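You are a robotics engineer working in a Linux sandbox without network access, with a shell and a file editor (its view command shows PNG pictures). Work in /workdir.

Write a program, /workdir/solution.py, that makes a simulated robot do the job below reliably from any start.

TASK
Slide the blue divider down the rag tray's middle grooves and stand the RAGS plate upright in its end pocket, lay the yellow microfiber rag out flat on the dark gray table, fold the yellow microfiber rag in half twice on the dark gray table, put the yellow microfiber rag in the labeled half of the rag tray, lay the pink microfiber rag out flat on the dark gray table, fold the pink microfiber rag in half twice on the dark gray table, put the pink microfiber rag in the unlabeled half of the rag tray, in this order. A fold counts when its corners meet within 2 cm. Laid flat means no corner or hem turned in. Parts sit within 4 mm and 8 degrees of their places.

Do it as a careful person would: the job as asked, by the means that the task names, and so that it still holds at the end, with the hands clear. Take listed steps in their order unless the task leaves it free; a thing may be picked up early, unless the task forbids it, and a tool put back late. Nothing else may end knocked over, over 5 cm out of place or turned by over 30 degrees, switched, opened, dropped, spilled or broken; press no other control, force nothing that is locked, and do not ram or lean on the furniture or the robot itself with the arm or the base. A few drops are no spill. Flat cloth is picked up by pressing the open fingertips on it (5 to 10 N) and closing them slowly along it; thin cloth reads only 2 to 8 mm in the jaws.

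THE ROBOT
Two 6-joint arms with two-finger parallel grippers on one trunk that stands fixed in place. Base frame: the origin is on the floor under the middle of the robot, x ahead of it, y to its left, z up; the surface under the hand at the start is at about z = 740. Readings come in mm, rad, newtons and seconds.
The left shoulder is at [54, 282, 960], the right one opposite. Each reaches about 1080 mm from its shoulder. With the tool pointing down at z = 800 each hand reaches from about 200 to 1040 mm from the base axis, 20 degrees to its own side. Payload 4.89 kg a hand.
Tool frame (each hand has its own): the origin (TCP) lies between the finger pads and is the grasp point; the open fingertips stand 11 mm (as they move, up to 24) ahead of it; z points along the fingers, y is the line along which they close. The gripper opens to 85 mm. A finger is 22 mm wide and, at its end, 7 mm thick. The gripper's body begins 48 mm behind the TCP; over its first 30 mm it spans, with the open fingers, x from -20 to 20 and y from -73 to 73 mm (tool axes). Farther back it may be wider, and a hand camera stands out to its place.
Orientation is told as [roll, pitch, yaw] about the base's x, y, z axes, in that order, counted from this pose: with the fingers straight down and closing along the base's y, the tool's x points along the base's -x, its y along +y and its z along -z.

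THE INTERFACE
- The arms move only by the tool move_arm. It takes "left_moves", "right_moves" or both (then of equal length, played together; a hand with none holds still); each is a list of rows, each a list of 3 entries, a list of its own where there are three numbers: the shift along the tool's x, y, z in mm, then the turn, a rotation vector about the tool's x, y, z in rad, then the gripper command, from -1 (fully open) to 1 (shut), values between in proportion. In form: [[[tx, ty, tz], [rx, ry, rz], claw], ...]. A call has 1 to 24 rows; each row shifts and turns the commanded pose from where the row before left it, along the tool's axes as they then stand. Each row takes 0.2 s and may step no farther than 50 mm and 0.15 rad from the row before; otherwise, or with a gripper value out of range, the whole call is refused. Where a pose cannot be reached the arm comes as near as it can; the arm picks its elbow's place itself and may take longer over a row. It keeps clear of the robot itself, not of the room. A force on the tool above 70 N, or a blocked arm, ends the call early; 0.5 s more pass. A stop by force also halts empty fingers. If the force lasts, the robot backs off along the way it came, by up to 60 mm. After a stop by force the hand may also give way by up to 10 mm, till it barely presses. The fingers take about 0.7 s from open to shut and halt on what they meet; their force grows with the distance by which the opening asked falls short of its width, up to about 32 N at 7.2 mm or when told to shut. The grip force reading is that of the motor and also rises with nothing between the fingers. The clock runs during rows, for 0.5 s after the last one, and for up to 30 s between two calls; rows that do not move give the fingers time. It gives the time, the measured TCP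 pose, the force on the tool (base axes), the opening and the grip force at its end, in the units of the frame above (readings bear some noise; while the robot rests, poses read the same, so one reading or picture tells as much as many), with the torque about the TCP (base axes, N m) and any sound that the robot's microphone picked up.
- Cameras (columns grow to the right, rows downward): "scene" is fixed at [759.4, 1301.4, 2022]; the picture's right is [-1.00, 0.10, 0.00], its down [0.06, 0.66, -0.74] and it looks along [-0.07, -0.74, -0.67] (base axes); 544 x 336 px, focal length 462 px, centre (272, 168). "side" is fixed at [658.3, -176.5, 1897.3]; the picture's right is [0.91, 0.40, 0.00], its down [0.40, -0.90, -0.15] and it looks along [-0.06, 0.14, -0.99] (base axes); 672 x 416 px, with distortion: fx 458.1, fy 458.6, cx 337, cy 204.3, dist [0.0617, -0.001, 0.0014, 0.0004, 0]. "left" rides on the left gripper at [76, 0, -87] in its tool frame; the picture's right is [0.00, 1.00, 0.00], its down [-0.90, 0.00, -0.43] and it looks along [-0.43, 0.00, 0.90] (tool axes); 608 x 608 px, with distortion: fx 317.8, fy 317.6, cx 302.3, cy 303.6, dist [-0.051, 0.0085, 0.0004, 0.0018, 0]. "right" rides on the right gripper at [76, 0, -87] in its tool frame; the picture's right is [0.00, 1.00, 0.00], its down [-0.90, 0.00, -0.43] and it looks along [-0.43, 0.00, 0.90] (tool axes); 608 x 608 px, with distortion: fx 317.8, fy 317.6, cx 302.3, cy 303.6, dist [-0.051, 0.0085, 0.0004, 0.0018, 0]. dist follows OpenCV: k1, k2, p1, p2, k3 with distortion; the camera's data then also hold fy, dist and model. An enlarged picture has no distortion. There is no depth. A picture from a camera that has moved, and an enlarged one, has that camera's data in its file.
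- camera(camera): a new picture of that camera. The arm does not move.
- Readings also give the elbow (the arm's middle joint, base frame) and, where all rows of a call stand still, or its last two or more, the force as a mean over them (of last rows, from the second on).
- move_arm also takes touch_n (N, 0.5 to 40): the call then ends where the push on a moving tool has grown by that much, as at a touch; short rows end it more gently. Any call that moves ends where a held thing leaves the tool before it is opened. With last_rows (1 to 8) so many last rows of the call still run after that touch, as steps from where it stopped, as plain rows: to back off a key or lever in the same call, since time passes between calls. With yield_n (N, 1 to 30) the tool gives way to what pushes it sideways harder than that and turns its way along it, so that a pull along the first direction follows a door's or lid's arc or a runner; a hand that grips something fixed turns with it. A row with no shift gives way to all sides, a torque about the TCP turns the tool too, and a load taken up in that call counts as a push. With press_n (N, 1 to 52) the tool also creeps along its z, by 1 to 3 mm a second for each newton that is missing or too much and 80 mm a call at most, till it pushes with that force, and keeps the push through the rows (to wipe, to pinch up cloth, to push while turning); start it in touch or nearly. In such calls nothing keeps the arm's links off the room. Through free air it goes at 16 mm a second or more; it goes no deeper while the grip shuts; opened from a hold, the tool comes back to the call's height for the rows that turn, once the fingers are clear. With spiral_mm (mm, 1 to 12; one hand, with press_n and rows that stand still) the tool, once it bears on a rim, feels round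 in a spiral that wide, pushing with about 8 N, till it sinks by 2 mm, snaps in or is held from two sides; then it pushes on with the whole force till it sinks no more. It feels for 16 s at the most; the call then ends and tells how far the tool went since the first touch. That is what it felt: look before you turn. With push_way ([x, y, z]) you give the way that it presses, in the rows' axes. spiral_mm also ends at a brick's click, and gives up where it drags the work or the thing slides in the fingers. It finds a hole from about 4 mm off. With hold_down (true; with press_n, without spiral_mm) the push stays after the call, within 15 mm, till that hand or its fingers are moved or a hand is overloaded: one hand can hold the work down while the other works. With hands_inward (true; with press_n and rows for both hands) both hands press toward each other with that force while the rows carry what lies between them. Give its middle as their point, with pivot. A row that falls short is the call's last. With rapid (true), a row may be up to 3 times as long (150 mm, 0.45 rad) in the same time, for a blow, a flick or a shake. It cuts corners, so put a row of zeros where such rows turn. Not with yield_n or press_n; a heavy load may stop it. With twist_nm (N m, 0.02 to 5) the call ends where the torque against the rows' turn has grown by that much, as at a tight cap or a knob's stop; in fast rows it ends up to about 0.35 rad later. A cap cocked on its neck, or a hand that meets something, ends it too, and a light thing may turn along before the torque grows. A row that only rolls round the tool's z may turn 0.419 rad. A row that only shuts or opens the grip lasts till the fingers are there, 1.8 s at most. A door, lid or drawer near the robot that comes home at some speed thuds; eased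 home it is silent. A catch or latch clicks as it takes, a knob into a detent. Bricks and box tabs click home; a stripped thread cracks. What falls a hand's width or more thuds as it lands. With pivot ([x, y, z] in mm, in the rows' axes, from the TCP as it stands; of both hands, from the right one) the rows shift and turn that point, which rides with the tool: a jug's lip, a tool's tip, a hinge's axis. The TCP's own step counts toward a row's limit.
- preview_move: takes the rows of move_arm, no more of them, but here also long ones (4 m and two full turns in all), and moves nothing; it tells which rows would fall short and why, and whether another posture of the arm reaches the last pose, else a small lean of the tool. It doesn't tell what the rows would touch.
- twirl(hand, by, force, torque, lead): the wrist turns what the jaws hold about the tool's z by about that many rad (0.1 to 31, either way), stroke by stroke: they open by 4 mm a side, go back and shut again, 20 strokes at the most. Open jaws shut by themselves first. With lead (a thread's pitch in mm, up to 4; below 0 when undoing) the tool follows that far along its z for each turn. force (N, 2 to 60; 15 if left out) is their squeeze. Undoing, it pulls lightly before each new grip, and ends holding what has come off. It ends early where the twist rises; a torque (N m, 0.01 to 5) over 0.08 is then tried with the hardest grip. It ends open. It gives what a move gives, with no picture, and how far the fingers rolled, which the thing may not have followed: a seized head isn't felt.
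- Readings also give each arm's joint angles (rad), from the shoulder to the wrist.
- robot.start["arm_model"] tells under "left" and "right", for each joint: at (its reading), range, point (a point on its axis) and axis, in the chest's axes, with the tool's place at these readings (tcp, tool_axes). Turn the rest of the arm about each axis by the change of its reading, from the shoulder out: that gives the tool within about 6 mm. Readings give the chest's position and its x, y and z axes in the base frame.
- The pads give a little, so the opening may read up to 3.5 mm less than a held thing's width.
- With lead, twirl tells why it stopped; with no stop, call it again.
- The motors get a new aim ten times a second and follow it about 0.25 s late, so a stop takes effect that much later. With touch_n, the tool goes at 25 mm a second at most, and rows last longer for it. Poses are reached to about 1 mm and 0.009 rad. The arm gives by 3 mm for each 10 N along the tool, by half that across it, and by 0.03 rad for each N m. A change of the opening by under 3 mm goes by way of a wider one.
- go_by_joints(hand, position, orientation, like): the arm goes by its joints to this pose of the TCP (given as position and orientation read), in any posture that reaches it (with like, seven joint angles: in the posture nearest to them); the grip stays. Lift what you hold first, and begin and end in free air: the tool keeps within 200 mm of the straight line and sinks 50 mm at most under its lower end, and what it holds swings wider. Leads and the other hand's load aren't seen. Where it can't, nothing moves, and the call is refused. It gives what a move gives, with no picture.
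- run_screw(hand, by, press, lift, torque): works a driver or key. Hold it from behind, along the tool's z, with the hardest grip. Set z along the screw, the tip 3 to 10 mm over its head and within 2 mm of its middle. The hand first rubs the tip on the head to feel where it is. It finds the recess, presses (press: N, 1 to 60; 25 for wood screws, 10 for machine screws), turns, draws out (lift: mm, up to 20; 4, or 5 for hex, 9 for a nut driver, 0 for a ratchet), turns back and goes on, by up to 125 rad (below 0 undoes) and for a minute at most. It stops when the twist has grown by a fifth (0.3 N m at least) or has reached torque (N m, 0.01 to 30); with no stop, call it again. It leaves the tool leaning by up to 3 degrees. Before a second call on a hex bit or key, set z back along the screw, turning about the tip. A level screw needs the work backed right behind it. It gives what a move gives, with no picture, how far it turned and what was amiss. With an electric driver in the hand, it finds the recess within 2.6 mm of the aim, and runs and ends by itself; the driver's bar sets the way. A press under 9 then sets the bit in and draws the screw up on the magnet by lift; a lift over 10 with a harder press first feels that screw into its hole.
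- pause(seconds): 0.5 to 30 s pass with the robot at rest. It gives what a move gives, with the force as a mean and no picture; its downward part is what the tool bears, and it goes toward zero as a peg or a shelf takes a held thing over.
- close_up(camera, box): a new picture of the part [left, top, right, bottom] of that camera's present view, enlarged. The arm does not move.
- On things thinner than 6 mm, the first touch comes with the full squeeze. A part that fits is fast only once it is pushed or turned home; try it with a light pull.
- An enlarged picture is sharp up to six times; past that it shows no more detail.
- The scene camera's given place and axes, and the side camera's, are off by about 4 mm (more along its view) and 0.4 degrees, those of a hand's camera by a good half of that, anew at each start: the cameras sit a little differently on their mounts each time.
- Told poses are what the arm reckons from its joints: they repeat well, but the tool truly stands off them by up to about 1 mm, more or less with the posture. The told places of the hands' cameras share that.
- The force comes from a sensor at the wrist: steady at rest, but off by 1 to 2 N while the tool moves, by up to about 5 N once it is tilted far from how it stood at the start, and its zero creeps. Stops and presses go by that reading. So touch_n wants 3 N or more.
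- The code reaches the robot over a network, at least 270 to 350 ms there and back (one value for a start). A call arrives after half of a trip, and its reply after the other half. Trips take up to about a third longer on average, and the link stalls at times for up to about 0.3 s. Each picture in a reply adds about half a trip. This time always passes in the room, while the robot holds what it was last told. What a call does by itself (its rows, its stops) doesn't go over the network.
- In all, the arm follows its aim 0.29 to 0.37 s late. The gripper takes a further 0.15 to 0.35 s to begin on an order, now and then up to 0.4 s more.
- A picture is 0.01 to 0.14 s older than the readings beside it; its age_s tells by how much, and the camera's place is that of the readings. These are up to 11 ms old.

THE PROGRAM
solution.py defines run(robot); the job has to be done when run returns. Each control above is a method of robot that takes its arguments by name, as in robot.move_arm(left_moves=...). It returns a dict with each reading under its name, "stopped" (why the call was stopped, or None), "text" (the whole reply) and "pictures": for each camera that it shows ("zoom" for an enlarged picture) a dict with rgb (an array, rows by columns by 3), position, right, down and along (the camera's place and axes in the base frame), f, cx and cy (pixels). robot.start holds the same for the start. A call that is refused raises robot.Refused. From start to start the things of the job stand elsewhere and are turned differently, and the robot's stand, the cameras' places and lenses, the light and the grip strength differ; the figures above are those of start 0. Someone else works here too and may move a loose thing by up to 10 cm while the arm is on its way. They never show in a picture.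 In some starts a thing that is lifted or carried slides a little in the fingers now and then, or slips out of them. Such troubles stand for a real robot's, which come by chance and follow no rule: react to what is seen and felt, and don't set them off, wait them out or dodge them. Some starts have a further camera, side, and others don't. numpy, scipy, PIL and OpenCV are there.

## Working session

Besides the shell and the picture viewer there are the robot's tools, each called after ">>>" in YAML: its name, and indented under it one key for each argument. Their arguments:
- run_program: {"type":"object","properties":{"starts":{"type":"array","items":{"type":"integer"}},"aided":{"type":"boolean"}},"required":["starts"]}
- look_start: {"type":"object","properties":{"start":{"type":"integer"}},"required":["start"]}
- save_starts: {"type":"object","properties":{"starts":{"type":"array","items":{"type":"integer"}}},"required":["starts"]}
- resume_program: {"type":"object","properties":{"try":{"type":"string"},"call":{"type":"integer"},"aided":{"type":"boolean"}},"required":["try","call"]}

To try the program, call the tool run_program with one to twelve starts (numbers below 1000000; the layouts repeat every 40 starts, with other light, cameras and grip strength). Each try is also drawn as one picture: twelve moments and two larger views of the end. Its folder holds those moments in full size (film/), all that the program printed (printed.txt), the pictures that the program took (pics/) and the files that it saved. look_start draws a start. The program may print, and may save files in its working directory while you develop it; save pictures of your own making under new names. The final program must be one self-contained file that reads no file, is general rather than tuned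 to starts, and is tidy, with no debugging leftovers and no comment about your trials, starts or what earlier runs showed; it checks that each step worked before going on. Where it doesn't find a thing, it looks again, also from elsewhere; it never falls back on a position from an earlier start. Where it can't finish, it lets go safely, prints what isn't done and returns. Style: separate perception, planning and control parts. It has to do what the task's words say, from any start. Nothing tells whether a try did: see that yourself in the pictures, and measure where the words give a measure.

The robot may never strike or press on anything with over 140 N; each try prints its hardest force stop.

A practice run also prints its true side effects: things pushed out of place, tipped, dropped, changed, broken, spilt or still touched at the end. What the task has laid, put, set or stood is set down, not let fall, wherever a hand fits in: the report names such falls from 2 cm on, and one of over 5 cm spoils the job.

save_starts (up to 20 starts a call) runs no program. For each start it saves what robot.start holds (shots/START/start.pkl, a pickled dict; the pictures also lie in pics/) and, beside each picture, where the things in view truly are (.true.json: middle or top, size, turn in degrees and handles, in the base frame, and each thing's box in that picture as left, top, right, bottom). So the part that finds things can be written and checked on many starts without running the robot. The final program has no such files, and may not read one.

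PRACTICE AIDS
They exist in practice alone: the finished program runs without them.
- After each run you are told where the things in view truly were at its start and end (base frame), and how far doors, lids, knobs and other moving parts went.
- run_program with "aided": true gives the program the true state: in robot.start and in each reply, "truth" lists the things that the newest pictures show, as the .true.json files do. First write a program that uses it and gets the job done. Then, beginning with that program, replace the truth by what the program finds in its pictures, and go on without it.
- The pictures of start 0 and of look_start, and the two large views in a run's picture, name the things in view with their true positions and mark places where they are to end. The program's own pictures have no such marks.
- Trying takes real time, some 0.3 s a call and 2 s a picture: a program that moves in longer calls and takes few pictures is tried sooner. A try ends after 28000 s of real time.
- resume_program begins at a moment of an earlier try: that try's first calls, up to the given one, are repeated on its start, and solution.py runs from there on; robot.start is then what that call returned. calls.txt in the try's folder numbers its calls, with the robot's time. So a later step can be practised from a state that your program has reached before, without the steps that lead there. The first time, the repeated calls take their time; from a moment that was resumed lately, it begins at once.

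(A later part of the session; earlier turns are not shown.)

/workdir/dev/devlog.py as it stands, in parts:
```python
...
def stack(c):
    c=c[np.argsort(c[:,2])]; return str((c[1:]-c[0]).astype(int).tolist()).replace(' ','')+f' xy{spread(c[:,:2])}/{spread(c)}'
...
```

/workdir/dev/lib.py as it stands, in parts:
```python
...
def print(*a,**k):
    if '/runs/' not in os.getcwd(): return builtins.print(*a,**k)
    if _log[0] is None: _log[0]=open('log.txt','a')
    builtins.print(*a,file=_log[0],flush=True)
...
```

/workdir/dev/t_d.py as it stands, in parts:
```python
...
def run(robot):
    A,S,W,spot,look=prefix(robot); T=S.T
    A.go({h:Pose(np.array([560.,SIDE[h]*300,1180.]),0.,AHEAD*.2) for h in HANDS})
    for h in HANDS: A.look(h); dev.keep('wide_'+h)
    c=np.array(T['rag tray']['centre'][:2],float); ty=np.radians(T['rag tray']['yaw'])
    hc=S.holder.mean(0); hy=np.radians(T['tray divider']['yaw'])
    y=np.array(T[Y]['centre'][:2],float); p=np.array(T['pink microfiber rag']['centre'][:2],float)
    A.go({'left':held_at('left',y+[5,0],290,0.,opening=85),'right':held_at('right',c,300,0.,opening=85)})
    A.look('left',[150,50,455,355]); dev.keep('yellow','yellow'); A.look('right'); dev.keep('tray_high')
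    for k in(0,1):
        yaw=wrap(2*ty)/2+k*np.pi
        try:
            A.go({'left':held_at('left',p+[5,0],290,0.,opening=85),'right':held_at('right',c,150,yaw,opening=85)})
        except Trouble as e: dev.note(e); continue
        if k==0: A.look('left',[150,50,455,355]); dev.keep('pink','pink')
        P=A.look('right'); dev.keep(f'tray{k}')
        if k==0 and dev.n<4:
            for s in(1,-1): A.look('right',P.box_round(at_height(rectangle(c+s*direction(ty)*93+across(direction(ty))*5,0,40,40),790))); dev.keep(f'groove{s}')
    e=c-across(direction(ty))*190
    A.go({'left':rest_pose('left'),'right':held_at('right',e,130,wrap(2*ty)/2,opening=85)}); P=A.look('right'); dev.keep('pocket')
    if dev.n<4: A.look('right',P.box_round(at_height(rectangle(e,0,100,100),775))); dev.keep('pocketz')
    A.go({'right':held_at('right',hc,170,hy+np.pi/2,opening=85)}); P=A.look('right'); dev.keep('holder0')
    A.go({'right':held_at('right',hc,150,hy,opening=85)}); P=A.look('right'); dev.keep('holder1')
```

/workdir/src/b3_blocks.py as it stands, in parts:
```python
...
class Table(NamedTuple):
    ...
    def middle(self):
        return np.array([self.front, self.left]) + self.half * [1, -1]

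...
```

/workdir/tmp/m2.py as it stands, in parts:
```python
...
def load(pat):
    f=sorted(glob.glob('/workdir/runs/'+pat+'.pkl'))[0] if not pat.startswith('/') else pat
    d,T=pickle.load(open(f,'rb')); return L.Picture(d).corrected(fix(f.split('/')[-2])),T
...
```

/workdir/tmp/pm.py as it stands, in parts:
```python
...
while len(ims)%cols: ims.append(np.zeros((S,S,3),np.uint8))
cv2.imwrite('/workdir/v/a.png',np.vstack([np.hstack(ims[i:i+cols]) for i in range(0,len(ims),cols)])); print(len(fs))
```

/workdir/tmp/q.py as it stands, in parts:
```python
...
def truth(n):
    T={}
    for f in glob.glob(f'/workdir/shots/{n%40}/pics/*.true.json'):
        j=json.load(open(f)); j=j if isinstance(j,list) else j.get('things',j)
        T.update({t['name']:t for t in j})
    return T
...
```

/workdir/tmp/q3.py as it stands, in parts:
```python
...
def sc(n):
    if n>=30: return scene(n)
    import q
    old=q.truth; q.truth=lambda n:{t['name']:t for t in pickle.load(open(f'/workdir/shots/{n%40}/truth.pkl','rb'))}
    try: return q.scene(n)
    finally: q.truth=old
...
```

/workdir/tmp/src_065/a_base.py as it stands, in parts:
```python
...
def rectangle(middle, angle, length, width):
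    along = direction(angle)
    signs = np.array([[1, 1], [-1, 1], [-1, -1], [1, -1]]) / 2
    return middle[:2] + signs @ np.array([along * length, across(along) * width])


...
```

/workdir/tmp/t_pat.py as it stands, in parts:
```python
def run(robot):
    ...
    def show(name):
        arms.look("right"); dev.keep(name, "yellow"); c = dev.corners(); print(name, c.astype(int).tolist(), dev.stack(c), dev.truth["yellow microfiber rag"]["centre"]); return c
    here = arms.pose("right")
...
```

```bash
cd /workdir; cat src/e1_arms*; cat src/c_kin*; cat tmp/q.py; cat tmp/q3.py; cat tmp/ed.py
```

```text
# ---------------------------------------------------------------- control: the arms

def each(things, pick):
    return {h: pick(thing) for h, thing in things.items()}


class Arms:
    """Plays paths of poses on the robot and keeps its newest readings."""

    def __init__(self, robot):
        self.robot = robot
        self.reading = robot.start
        self.fixes = {h: np.zeros(6) for h in HANDS}
        self.loaded = set()
        self.asked = {h: 0.0 if self.width(h) < 12 else min(85.0, self.width(h)) for h in HANDS}

    def width(self, hand):
        return self.reading[hand + "_gripper_width"]

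    def force(self, hand):
        return np.array(self.reading[hand + "_ft_force"])

    def pose(self, hand):
        axes = Rotation.from_euler("xyz", self.reading[hand + "_orientation"]).as_matrix() @ TOOL_DOWN
        point = np.array(self.reading[hand + "_position"], float)
        return unwound(hand, Pose(point, *yaw_and_lean(axes), self.asked[hand]))

    def aim(self, hand):
        """The commanded pose: the measured one, less what the arm gives to a load."""
        pose, force = self.pose(hand), self.force(hand)
        if norm(force) < 4:
            return pose
        return pose.but(point=pose.point - pose.axes @ ([0.15, 0.15, 0.3] * (force @ pose.axes)))

    def aims(self):
        return {h: self.aim(h) for h in HANDS}

    @staticmethod
    def _rows(hands, poses):
        return {h + "_moves": [
            [((b[h].point - a[h].point) @ a[h].axes).tolist(),
             Rotation.from_matrix(a[h].axes.T @ b[h].axes).as_rotvec().tolist(),
             float(np.clip(1 - b[h].opening / 42.5, -1, 1))] for a, b in zip(poses, poses[1:])] for h in hands}

    def move(self, paths, speed=220, **options):
        """Plays the paths. Returns None if they were played to their ends, else what ended them."""
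        rapid = {"rapid": True} if speed > 240 else {}
        starts = self.aims()
        poses = [starts, *steps(starts, paths, speed / 5, 0.33 if rapid else 0.135)]
        for first in range(0, len(poses) - 1, 24):
            part = poses[first:first + 25]
            self.reading = self.robot.move_arm(**self._rows(paths, part), **rapid, **options)
            why = self.reading["stopped"] or "".join(re.findall(r".*out of reach.*", self.reading["text"]))
            row = re.search(r"row (\d+)", why)
            last = part[min(int(row[1]), len(part) - 1)] if row else part[-1]
            self.asked.update({h: last[h].opening for h in paths})
            dev.moved(self, paths, len(part) - 1, why, options)  #dev
            if why:
                return why
        return None

    def look(self, hand, box=None):
        if box is None:
            data = self.robot.camera(camera=hand)["pictures"][hand]
        else:
            data = self.robot.close_up(camera=hand, box=[int(round(b)) for b in box])["pictures"]["zoom"]
        return Picture(data).corrected(self.fixes.get(hand, np.zeros(6)))

    def must(self, paths, **options):
        why = self.move(paths, **options)
        if why:
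            raise Trouble(why)

    def rise(self, hands, by):
        """Lifts empty hands off what they touch."""
        goals = {h: [self.aim(h).raised(by)] for h in hands}
        if "left the tool" in (self.move(goals) or ""):
            self.move(goals)

    def go(self, goals, still=()):
        """Takes the hands to their goals through free air. One with no goal goes to rest, unless it is to be still."""
        starts = self.aims()
        goals = {h: goals.get(h) or rest_pose(h, goals.values()) for h in HANDS if h not in still}
        goals.update({h: goals[h].but(opening=self.asked[h]) for h in self.loaded})
        for paths in ways_through_air(starts, goals):
            if passable(starts, paths):
                return self.must(paths, speed=220 if self.loaded else 420)
        raise Trouble("no clear way for the arms")

    def look_from(self, hand, pose):
        self.go({hand: pose})
        return self.look(hand)

    def drag(self, paths, speed, force=6, **options):
        """Sets fingertips on a thing and moves it along with them."""
        self.go({h: aloft(h, path[0].raised(70), TABLE_Z) for h, path in paths.items()})
        self.must(each(paths, lambda p: p[:1]))
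        self.must(each(paths, lambda p: [p[0].but(rows=5)]), press_n=force)
        sunk = {h: self.aim(h).point[2] - path[0].point[2] for h, path in paths.items()}
        onward = {h: [pose.raised(sunk[h]) for pose in path[1:]] for h, path in paths.items()}
        self.move(onward, speed, press_n=force, **options)

    def rub(self, paths, speed=130, force=6, **options):
        """Drags a thing and lifts the fingertips off it."""
        self.drag(paths, speed, force, **options)
        self.rise(paths, 70)


# ---------------------------------------------------------------- planning: the arms

ARM_BASE = {"left": np.array([60.0, 420.0, 960.0]), "right": np.array([60.0, -420.0, 960.0])}
UPPER_ARM, FOREARM = 425.0, 392.0
WRIST_RANGE = 2.98


class Posture(NamedTuple):
    spare_reach: float
    swivel: float
    roll: float
    links: np.ndarray


def posture(hand, pose):
    """The arm's elbow-up posture for a pose, with its wrist, forearm and upper arm as balls (x, y, z, radius)."""
    mirror = np.array([1.0, -SIDE[hand], 1.0])
    axes = pose.axes
    tool_x, tool_z = mirror * axes[:, 0], mirror * axes[:, 2]
    wrist = mirror * (pose.point - ARM_BASE[hand]) - 242 * tool_z
    swivel = heading(wrist) - np.arcsin(min(1.0, 134 / norm(wrist[:2])))
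    out = np.array([np.cos(swivel), np.sin(swivel), 0.0])
    inward = np.array([-out[1], out[0], 0.0])
    link = unit(np.cross(tool_z, inward))
    joint = wrist - 100 * link
    span = np.hypot(joint @ out, joint[2])
    bend = np.arccos(np.clip((UPPER_ARM ** 2 + span ** 2 - FOREARM ** 2) / (2 * UPPER_ARM * span), -1, 1))
    rise = np.arctan2(joint[2], joint @ out) + bend
    elbow = UPPER_ARM * (np.cos(rise) * out + np.sin(rise) * UP)
    forearm = np.linspace(joint - 127 * inward, elbow, 5)
    upper_arm = np.linspace(0 * elbow, elbow, 7)[:5] + 138 * inward
    balls = ARM_BASE[hand] + mirror * np.vstack([wrist, joint, joint - 64 * inward, forearm, upper_arm])
    roll = np.arctan2(-tool_x @ np.cross(tool_z, link), -tool_x @ link)
    return Posture(UPPER_ARM + FOREARM - span, swivel, roll, np.column_stack([balls, np.full(len(balls), 62.0)]))


def hand_balls(pose):
    """The gripper and its camera as balls (x, y, z, radius)."""
    half = pose.opening / 2
    balls = np.array([[0, s * y, z, r] for s in (1, -1) for y, z, r in (
        (half + 3, tip_reach(pose.opening) - 12, 12), (half + 12, -20, 17), (34 + 0.4 * half, -60, 24))]
        + [[0, 0, -100, 44], [0, 0, -150, 48], [0, 0, -195, 50], [76, 0, -95, 34]], float)
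    balls[:, :3] = pose.point + balls[:, :3] @ pose.axes.T
    return balls


def clearance(poses):
    """The gap between the two arms."""
    a, b = (np.vstack([hand_balls(poses[h]), posture(h, poses[h]).links]) for h in HANDS)
    return (norm(a[:, None, :3] - b[None, :, :3]) - a[:, None, 3] - b[None, :, 3]).min()


def unwound(hand, pose):
    """The same pose with the yaw that the wrist reaches without passing its stop."""
    arm = posture(hand, pose)
    yaw = SIDE[hand] * (arm.roll - arm.swivel)
    return pose._replace(yaw=yaw + wrap(pose.yaw - yaw))


def within_reach(hand, pose):
    arm = posture(hand, pose)
    wrist, joint = arm.links[:2, :3]
    cramped = (UPPER_ARM + FOREARM - arm.spare_reach < (160 if joint[2] > 905 else 178)
               or norm(wrist[:2] - ARM_BASE[hand][:2]) < 170)
    on_trunk = arm.links[1:4, 0].min() < 235 and joint[2] < 865
    return arm.spare_reach > 14 and abs(arm.roll) < WRIST_RANGE and not cramped and not on_trunk


def clear_of(blocks, hand, pose):
    balls = np.vstack([hand_balls(pose), posture(hand, pose).links])
    return all((block.distance(balls[:, :3]) > balls[:, 3]).all() for block in blocks)


def reaching(hand, make, sideways=None, most=0.75):
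    """make(lean) with the least lean toward the arm's base that brings it in reach.

    With sideways, the wrist leans only along that line."""
    way = unit(ARM_BASE[hand][:2] - make(UPRIGHT).point[:2])
    if sideways is not None:
        way = sideways * np.sign(sideways @ way)
    for amount in np.arange(0, most, 0.05):
        pose = make(way * amount)
        if posture(hand, pose).spare_reach > 20:
            break
    return pose


def steps(starts, paths, length=45.0, angle=0.135):
    """Cuts paths (hand: poses, played together) into rows of at most this length and angle."""
    now = dict(starts)
    for goals in itertools.zip_longest(*paths.values()):
        goals = {h: now[h].but() if g is None else unwound(h, g) for h, g in zip(paths, goals)}
        count = int(np.ceil(max(
            max(g.rows, norm(g.point - now[h].point) / length,
                np.hypot(g.yaw - now[h].yaw, norm(g.lean - now[h].lean)) / angle)
            for h, g in goals.items())))
        for row in range(1, count + 1):
            yield {**now, **{h: now[h].toward(g, row / count) for h, g in goals.items()}}
        now.update(goals)


def passable(starts, paths, gap=8.0):
    """Whether the arms reach all along these paths and keep clear of each other."""
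    if not all(within_reach(h, pose) for h, path in paths.items() for pose in path[1:]):
        return False
    gap = min(gap, clearance(starts) - 1)
    return all(clearance(row) > gap and all(abs(posture(h, row[h]).roll) < WRIST_RANGE + 0.05 for h in paths)
               for row in steps(starts, paths, 60, 0.4))


def untwisted(hand, path):
    """Whether the wrist can follow the path's yaws without a turn the long way round."""
    return np.ptp([unwound(hand, pose).yaw - pose.yaw for pose in path]) < 0.1


def followable(hand, path, blocks=()):
    return untwisted(hand, path) and all(within_reach(hand, pose) and clear_of(blocks, hand, pose) for pose in path)


TRAVEL_Z = 860.0


def rest_pose(hand, others=()):
    """Where an idle hand waits, well aside of these poses of the other one."""
    aside = max([430.0, *(SIDE[hand] * pose.point[1] + 350 for pose in others)])
    return Pose(np.array([480.0, SIDE[hand] * aside, 1000.0]))


def aloft(hand, pose, z=TRAVEL_Z, shift=UPRIGHT):
    """The pose, shifted and raised to z at least, and leant as far as it takes to stay in reach."""
    moved = pose.but(point=pose.point + at_height(shift, 0)).above(z)
    return reaching(hand, lambda more: moved.but(lean=pose.lean + more))


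def ways_through_air(starts, goals):
    """Paths to the goals, the shortest first: straight, with the hands drawn apart to turn, by way of rest."""
    rise = {h: aloft(h, starts[h], np.clip(goals[h].point[2], TRAVEL_Z - 30, TRAVEL_Z)) for h in goals}
    over = {h: aloft(h, goals[h], TRAVEL_Z - 30) for h in goals}
    yield {h: [rise[h], over[h], goals[h]] for h in goals}

    def apart(poses, by):
        left, right = (poses.get(h, starts[h]).point[:2] for h in HANDS)
        return {h: aloft(h, poses[h], shift=unit(left - right) * SIDE[h] * by) for h in goals}

    for by in (50, 110):
        first, second = apart(rise, by), apart(over, by)
        yield {h: [rise[h], first[h], second[h], over[h], goals[h]] for h in goals}
    first, second = apart(rise, 40), apart(over, 40)
    yield {h: [rise[h], first[h], rest_pose(h).but(opening=goals[h].opening), second[h], goals[h]] for h in goals}
import sys,glob,json,importlib.util,numpy as np,cv2,os
np.set_printoptions(precision=2,suppress=True,linewidth=200)
src=''.join(open(f).read() for f in sorted(glob.glob('/workdir/src/[a-g]*.py')))
src=''.join(l for l in src.splitlines(True) if not l.rstrip().endswith('#dev'))
import types; L=types.ModuleType('L'); sys.modules['L']=L; exec(compile(src,'L','exec'),L.__dict__)
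def truth(n):
    T={}
    for f in glob.glob(f'/workdir/shots/{n%40}/pics/*.true.json'):
        j=json.load(open(f)); j=j if isinstance(j,list) else j.get('things',j)
        T.update({t['name']:t for t in j})
    return T
def scene(n):
    T=truth(n); tab=np.array(T['dark gray table']['top']); table=L.Table(tab[0]-300,tab[1]+615)
    lab,unl=(np.array(T[k+' half of the rag tray']['top'][:2]) for k in('labeled','unlabeled'))
    a=np.radians(T['rag tray']['yaw']+90); a=a if L.direction(a)@(lab-unl)>0 else a+np.pi
    tray=L.Block(np.array(T['rag tray']['centre'][:2])-4.5*L.direction(a),a,L.TRAY_SIZE)
    dv,pl=(np.array(T[k]['centre'][:2]) for k in('tray divider','label plate')); a=np.radians(T['tray divider']['yaw'])
    a=a if L.across(L.direction(a))@(pl-dv)>0 else a+np.pi
    return table,tray,L.Block((dv+pl)/2,a,L.HOLDER_SIZE)
def pic(run,k,fix=np.zeros(6)):
    f=glob.glob(f'/workdir/runs/{run}/pics/{k:03d}_*.png')[0]; d=json.load(open(f[:-4]+'.json')); d['rgb']=cv2.imread(f)[...,::-1]
    return L.Picture(d).corrected(fix)
from q import *
import multiprocessing as mp, pickle, re
def sc(n):
    if n>=30: return scene(n)
    import q
    old=q.truth; q.truth=lambda n:{t['name']:t for t in pickle.load(open(f'/workdir/shots/{n%40}/truth.pkl','rb'))}
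    try: return q.scene(n)
    finally: q.truth=old
def cost(table,blocks,y,size,then):
    g={h:(np.array([table.front+3,y+L.SIDE[h]*(size/2-L.GRIP_INSET)]),L.OVERHANG+3) for h in L.HANDS}
    c=L.plan_clamps(g,blocks,then); return c and [round(float(x.splay),2) for x in c.values()]
def one(n):
    table,tray,holder=sc(n); out=[n,table.front,holder.middle.round()]
    for blocks in ([tray,holder,table.wall],[tray,table.wall]):
        f=table.front
        y=L.place_at_edge(table,blocks,(325,302),lambda h,c:L.spread_paths(h,c,f,c.tips[1]))
        out+=['|',y,cost(table,blocks,y,302,lambda h,c:L.spread_paths(h,c,f,c.tips[1]))]
        if y<140: break
    return ' '.join(map(str,out))
if __name__=='__main__':
  with mp.Pool(2) as p:
    for r in p.imap(one,[*range(30,40),*range(20)]): print(r,flush=True)
def sub(f,a,b):
    s=open(f).read(); assert a in s,(f,a); open(f,'w').write(s.replace(a,b,1))
def between(f,a,b,new):
    s=open(f).read(); i=s.index(a); j=s.index(b,i) if b else len(s); open(f,'w').write(s[:i]+new+s[j:])
```

```bash
cd /workdir; cat src/a_base.py | sed -n 1,179p; cat > tmp/q4.py <<'E'
from q3 import *
import q
im=[]
for n in (32,35,36,11,19,9,33,37):
    table,tray,holder=sc(n)
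    T=q.truth(n) if n>=30 else {t['name']:t for t in pickle.load(open(f'/workdir/shots/{n%40}/truth.pkl','rb'))}
    I=np.full((330,660,3),255,np.uint8)
    P=lambda p:np.int32(np.stack([ (620-np.atleast_2d(p)[:,1])/2+10, (table.front+620-np.atleast_2d(p)[:,0])/2],1))
    cv2.polylines(I,[P(L.rectangle(table.middle,0,*(2*table.half)))],True,(0,0,0))
    cv2.polylines(I,[P(tray.outline)],True,(128,128,128),2); cv2.polylines(I,[P(holder.outline)],True,(0,100,200),2)
    for k,c in (('yellow microfiber rag',(0,220,220)),('pink microfiber rag',(200,100,255))):
        t=T[k]; cen=np.array((t.get('centre') or t.get('top'))[:2]); cv2.circle(I,tuple(P(cen)[0].tolist()),60,c,2)
    cv2.line(I,tuple(P(np.array([table.front,0]))[0].tolist()),tuple(P(np.array([table.front+30,0]))[0].tolist()),(0,0,255),2)
    cv2.putText(I,f'{n} front {table.front:.0f} holder {holder.middle.round()} {np.degrees(holder.angle):.0f}',(20,25),0,0.6,(0,0,0))
    im.append(I); print(n,table.front,table.left,holder.middle.round(),tray.middle.round())
cv2.imwrite('/workdir/v/a.png',np.vstack([np.hstack(im[i:i+2]) for i in range(0,8,2)]))
E
cd tmp; python3 q4.py
```

```text
"""Fits the rag tray's divider and plate, then flattens, folds and stows two rags.

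Parts of this file: geometry, perception, planning, control, the job.
Lengths are in mm, angles in rad and forces in N, all in the robot's base frame.
"""
import copy
import itertools
import re
from typing import Callable, NamedTuple

import cv2
import numpy as np
from scipy import ndimage, optimize
from scipy.spatial.transform import Rotation

TABLE_Z = 740.0
HANDS = ("left", "right")
SIDE = {"left": 1, "right": -1}


class Trouble(Exception):
    """A step did not go as planned."""


# ---------------------------------------------------------------- geometry

UP = np.array([0.0, 0.0, 1.0])
AHEAD = np.array([1.0, 0.0])
LEFT = np.array([0.0, 1.0])
UPRIGHT = np.zeros(2)
TOOL_DOWN = np.diag([-1.0, 1.0, -1.0])


def norm(v):
    return np.linalg.norm(v, axis=-1)


def unit(v):
    v = np.asarray(v, float)
    return v / np.maximum(norm(v), 1e-9)[..., None]


def across(v):
    """The level vector v, turned by a quarter turn to the left."""
    return np.stack([-v[..., 1], v[..., 0]], -1)


def heading(v):
    return np.arctan2(v[..., 1], v[..., 0])


def direction(angle):
    return np.stack([np.cos(angle), np.sin(angle)], -1)


def wrap(angle):
    return (angle + np.pi) % (2 * np.pi) - np.pi


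def at_height(xy, z):
    xy = np.asarray(xy, float)[..., :2]
    return np.concatenate([xy, np.broadcast_to(z, xy.shape[:-1])[..., None]], -1)


def turn(rotation_vector):
    return cv2.Rodrigues(np.asarray(rotation_vector, float))[0]


def rectangle(middle, angle, length, width):
    along = direction(angle)
    signs = np.array([[1, 1], [-1, 1], [-1, -1], [1, -1]]) / 2
    return middle[:2] + signs @ np.array([along * length, across(along) * width])


def turned(v, angle):
    return v * np.cos(angle) + across(v) * np.sin(angle)


def box_middle(points):
    return (points.min(0) + points.max(0)) / 2


def hull(points):
    return cv2.convexHull(np.asarray(points, np.float32))[:, 0].astype(float)


def gap_between(first, second):
    """The widest straight gap between two convex polygons; below zero where they overlap."""
    normals = unit(across(np.vstack([np.roll(p, 1, 0) - p for p in (first, second)])))
    a, b = first @ normals.T, second @ normals.T
    return np.maximum(b.min(0) - a.max(0), a.min(0) - b.max(0)).max()


class Block(NamedTuple):
    """A box that stands on the table, with its length along `angle`."""
    middle: np.ndarray
    angle: float
    size: np.ndarray

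    @property
    def outline(self):
        return rectangle(self.middle, self.angle, *self.size[:2])

    def reversed(self):
        return self._replace(angle=wrap(self.angle + np.pi))

    def facing(self, angle):
        """The same box, with the end that points nearer to this angle as its front end."""
        return self if np.cos(self.angle - angle) > 0 else self.reversed()

    def shifted(self, by):
        return self._replace(middle=self.middle + by)

    def world(self, points):
        """Points given along, across and above the box's middle on the table, in the base frame."""
        points = np.asarray(points, float)
        return at_height(self.middle + turned(points[..., :2], self.angle), TABLE_Z + points[..., 2])

    def distance(self, points):
        local = at_height(abs(turned(points[..., :2] - self.middle, -self.angle)), points[..., 2] - TABLE_Z)
        return norm(np.maximum(local - self.size * [0.5, 0.5, 1], 0))


def tip_reach(opening):
    """How far the fingertips stand ahead of the TCP at this opening."""
    return np.sqrt(57.3 ** 2 - (opening / 2 - 5.5) ** 2) - 32.8


class Pose(NamedTuple):
    """A hand's pose: turned by yaw, then with its wrist leant toward `lean` by that vector's length."""
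    point: np.ndarray
    yaw: float = 0.0
    lean: np.ndarray = UPRIGHT
    opening: float = 85.0
    rows: int = 1

    @property
    def axes(self):
        return turn(at_height(across(self.lean), 0)) @ turn(UP * self.yaw) @ TOOL_DOWN

    @property
    def tips(self):
        return self.point + self.axes[:, 2] * tip_reach(self.opening)

    def but(self, **changes):
        return self._replace(**{"rows": 1, **changes})

    def raised(self, by):
        return self.but(point=self.point + UP * by)

    def above(self, z):
        return self.raised(max(0.0, z - self.point[2]))

    def toward(self, other, share):
        return Pose(*(a + (b - a) * share for a, b in zip(self[:4], other[:4])))


def yaw_and_lean(axes):
    lean = -unit(axes[:2, 2]) * np.arctan2(norm(axes[:2, 2]), -axes[2, 2])
    return heading((turn(at_height(across(lean), 0)).T @ axes @ TOOL_DOWN)[:, 0]), lean


def tipped(yaw, lean, more):
    """Yaw and lean of a hand that is leant once more."""
    new_yaw, new_lean = yaw_and_lean(turn(at_height(across(more), 0)) @ Pose(None, yaw, lean).axes)
    return yaw + wrap(new_yaw - yaw), new_lean


def tips_at(xy, height, yaw, lean=UPRIGHT, opening=0.0, rows=1):
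    """The pose with the fingertips' middle over xy and their lowest edge at this height over the table."""
    axes = Pose(None, yaw, lean).axes
    sag = 11 * abs(axes[2, 0]) + (opening / 2 + 7) * abs(axes[2, 1])
    point = at_height(xy, TABLE_Z + height + sag) - axes[:, 2] * tip_reach(opening)
    return Pose(point, yaw, lean, opening, rows)


def closing_along(way):
    """The yaw at which the fingers close along this way; half a turn more does so too."""
    return heading(way) - np.pi / 2
32 350.0 560.0 [641. -26.] [ 667. -323.]
35 400.0 610.0 [682.  49.] [ 701. -438.]
36 400.0 660.0 [734. -50.] [ 740. -322.]
11 350.0 560.0 [717. -38.] [ 613. -419.]
19 400.0 560.0 [774.  -2.] [ 681. -335.]
9 350.0 560.0 [ 716. -125.] [ 670. -464.]
33 350.0 560.0 [ 748. -102.] [ 706. -477.]
37 450.0 560.0 [ 842. -232.] [ 614. -159.]
```

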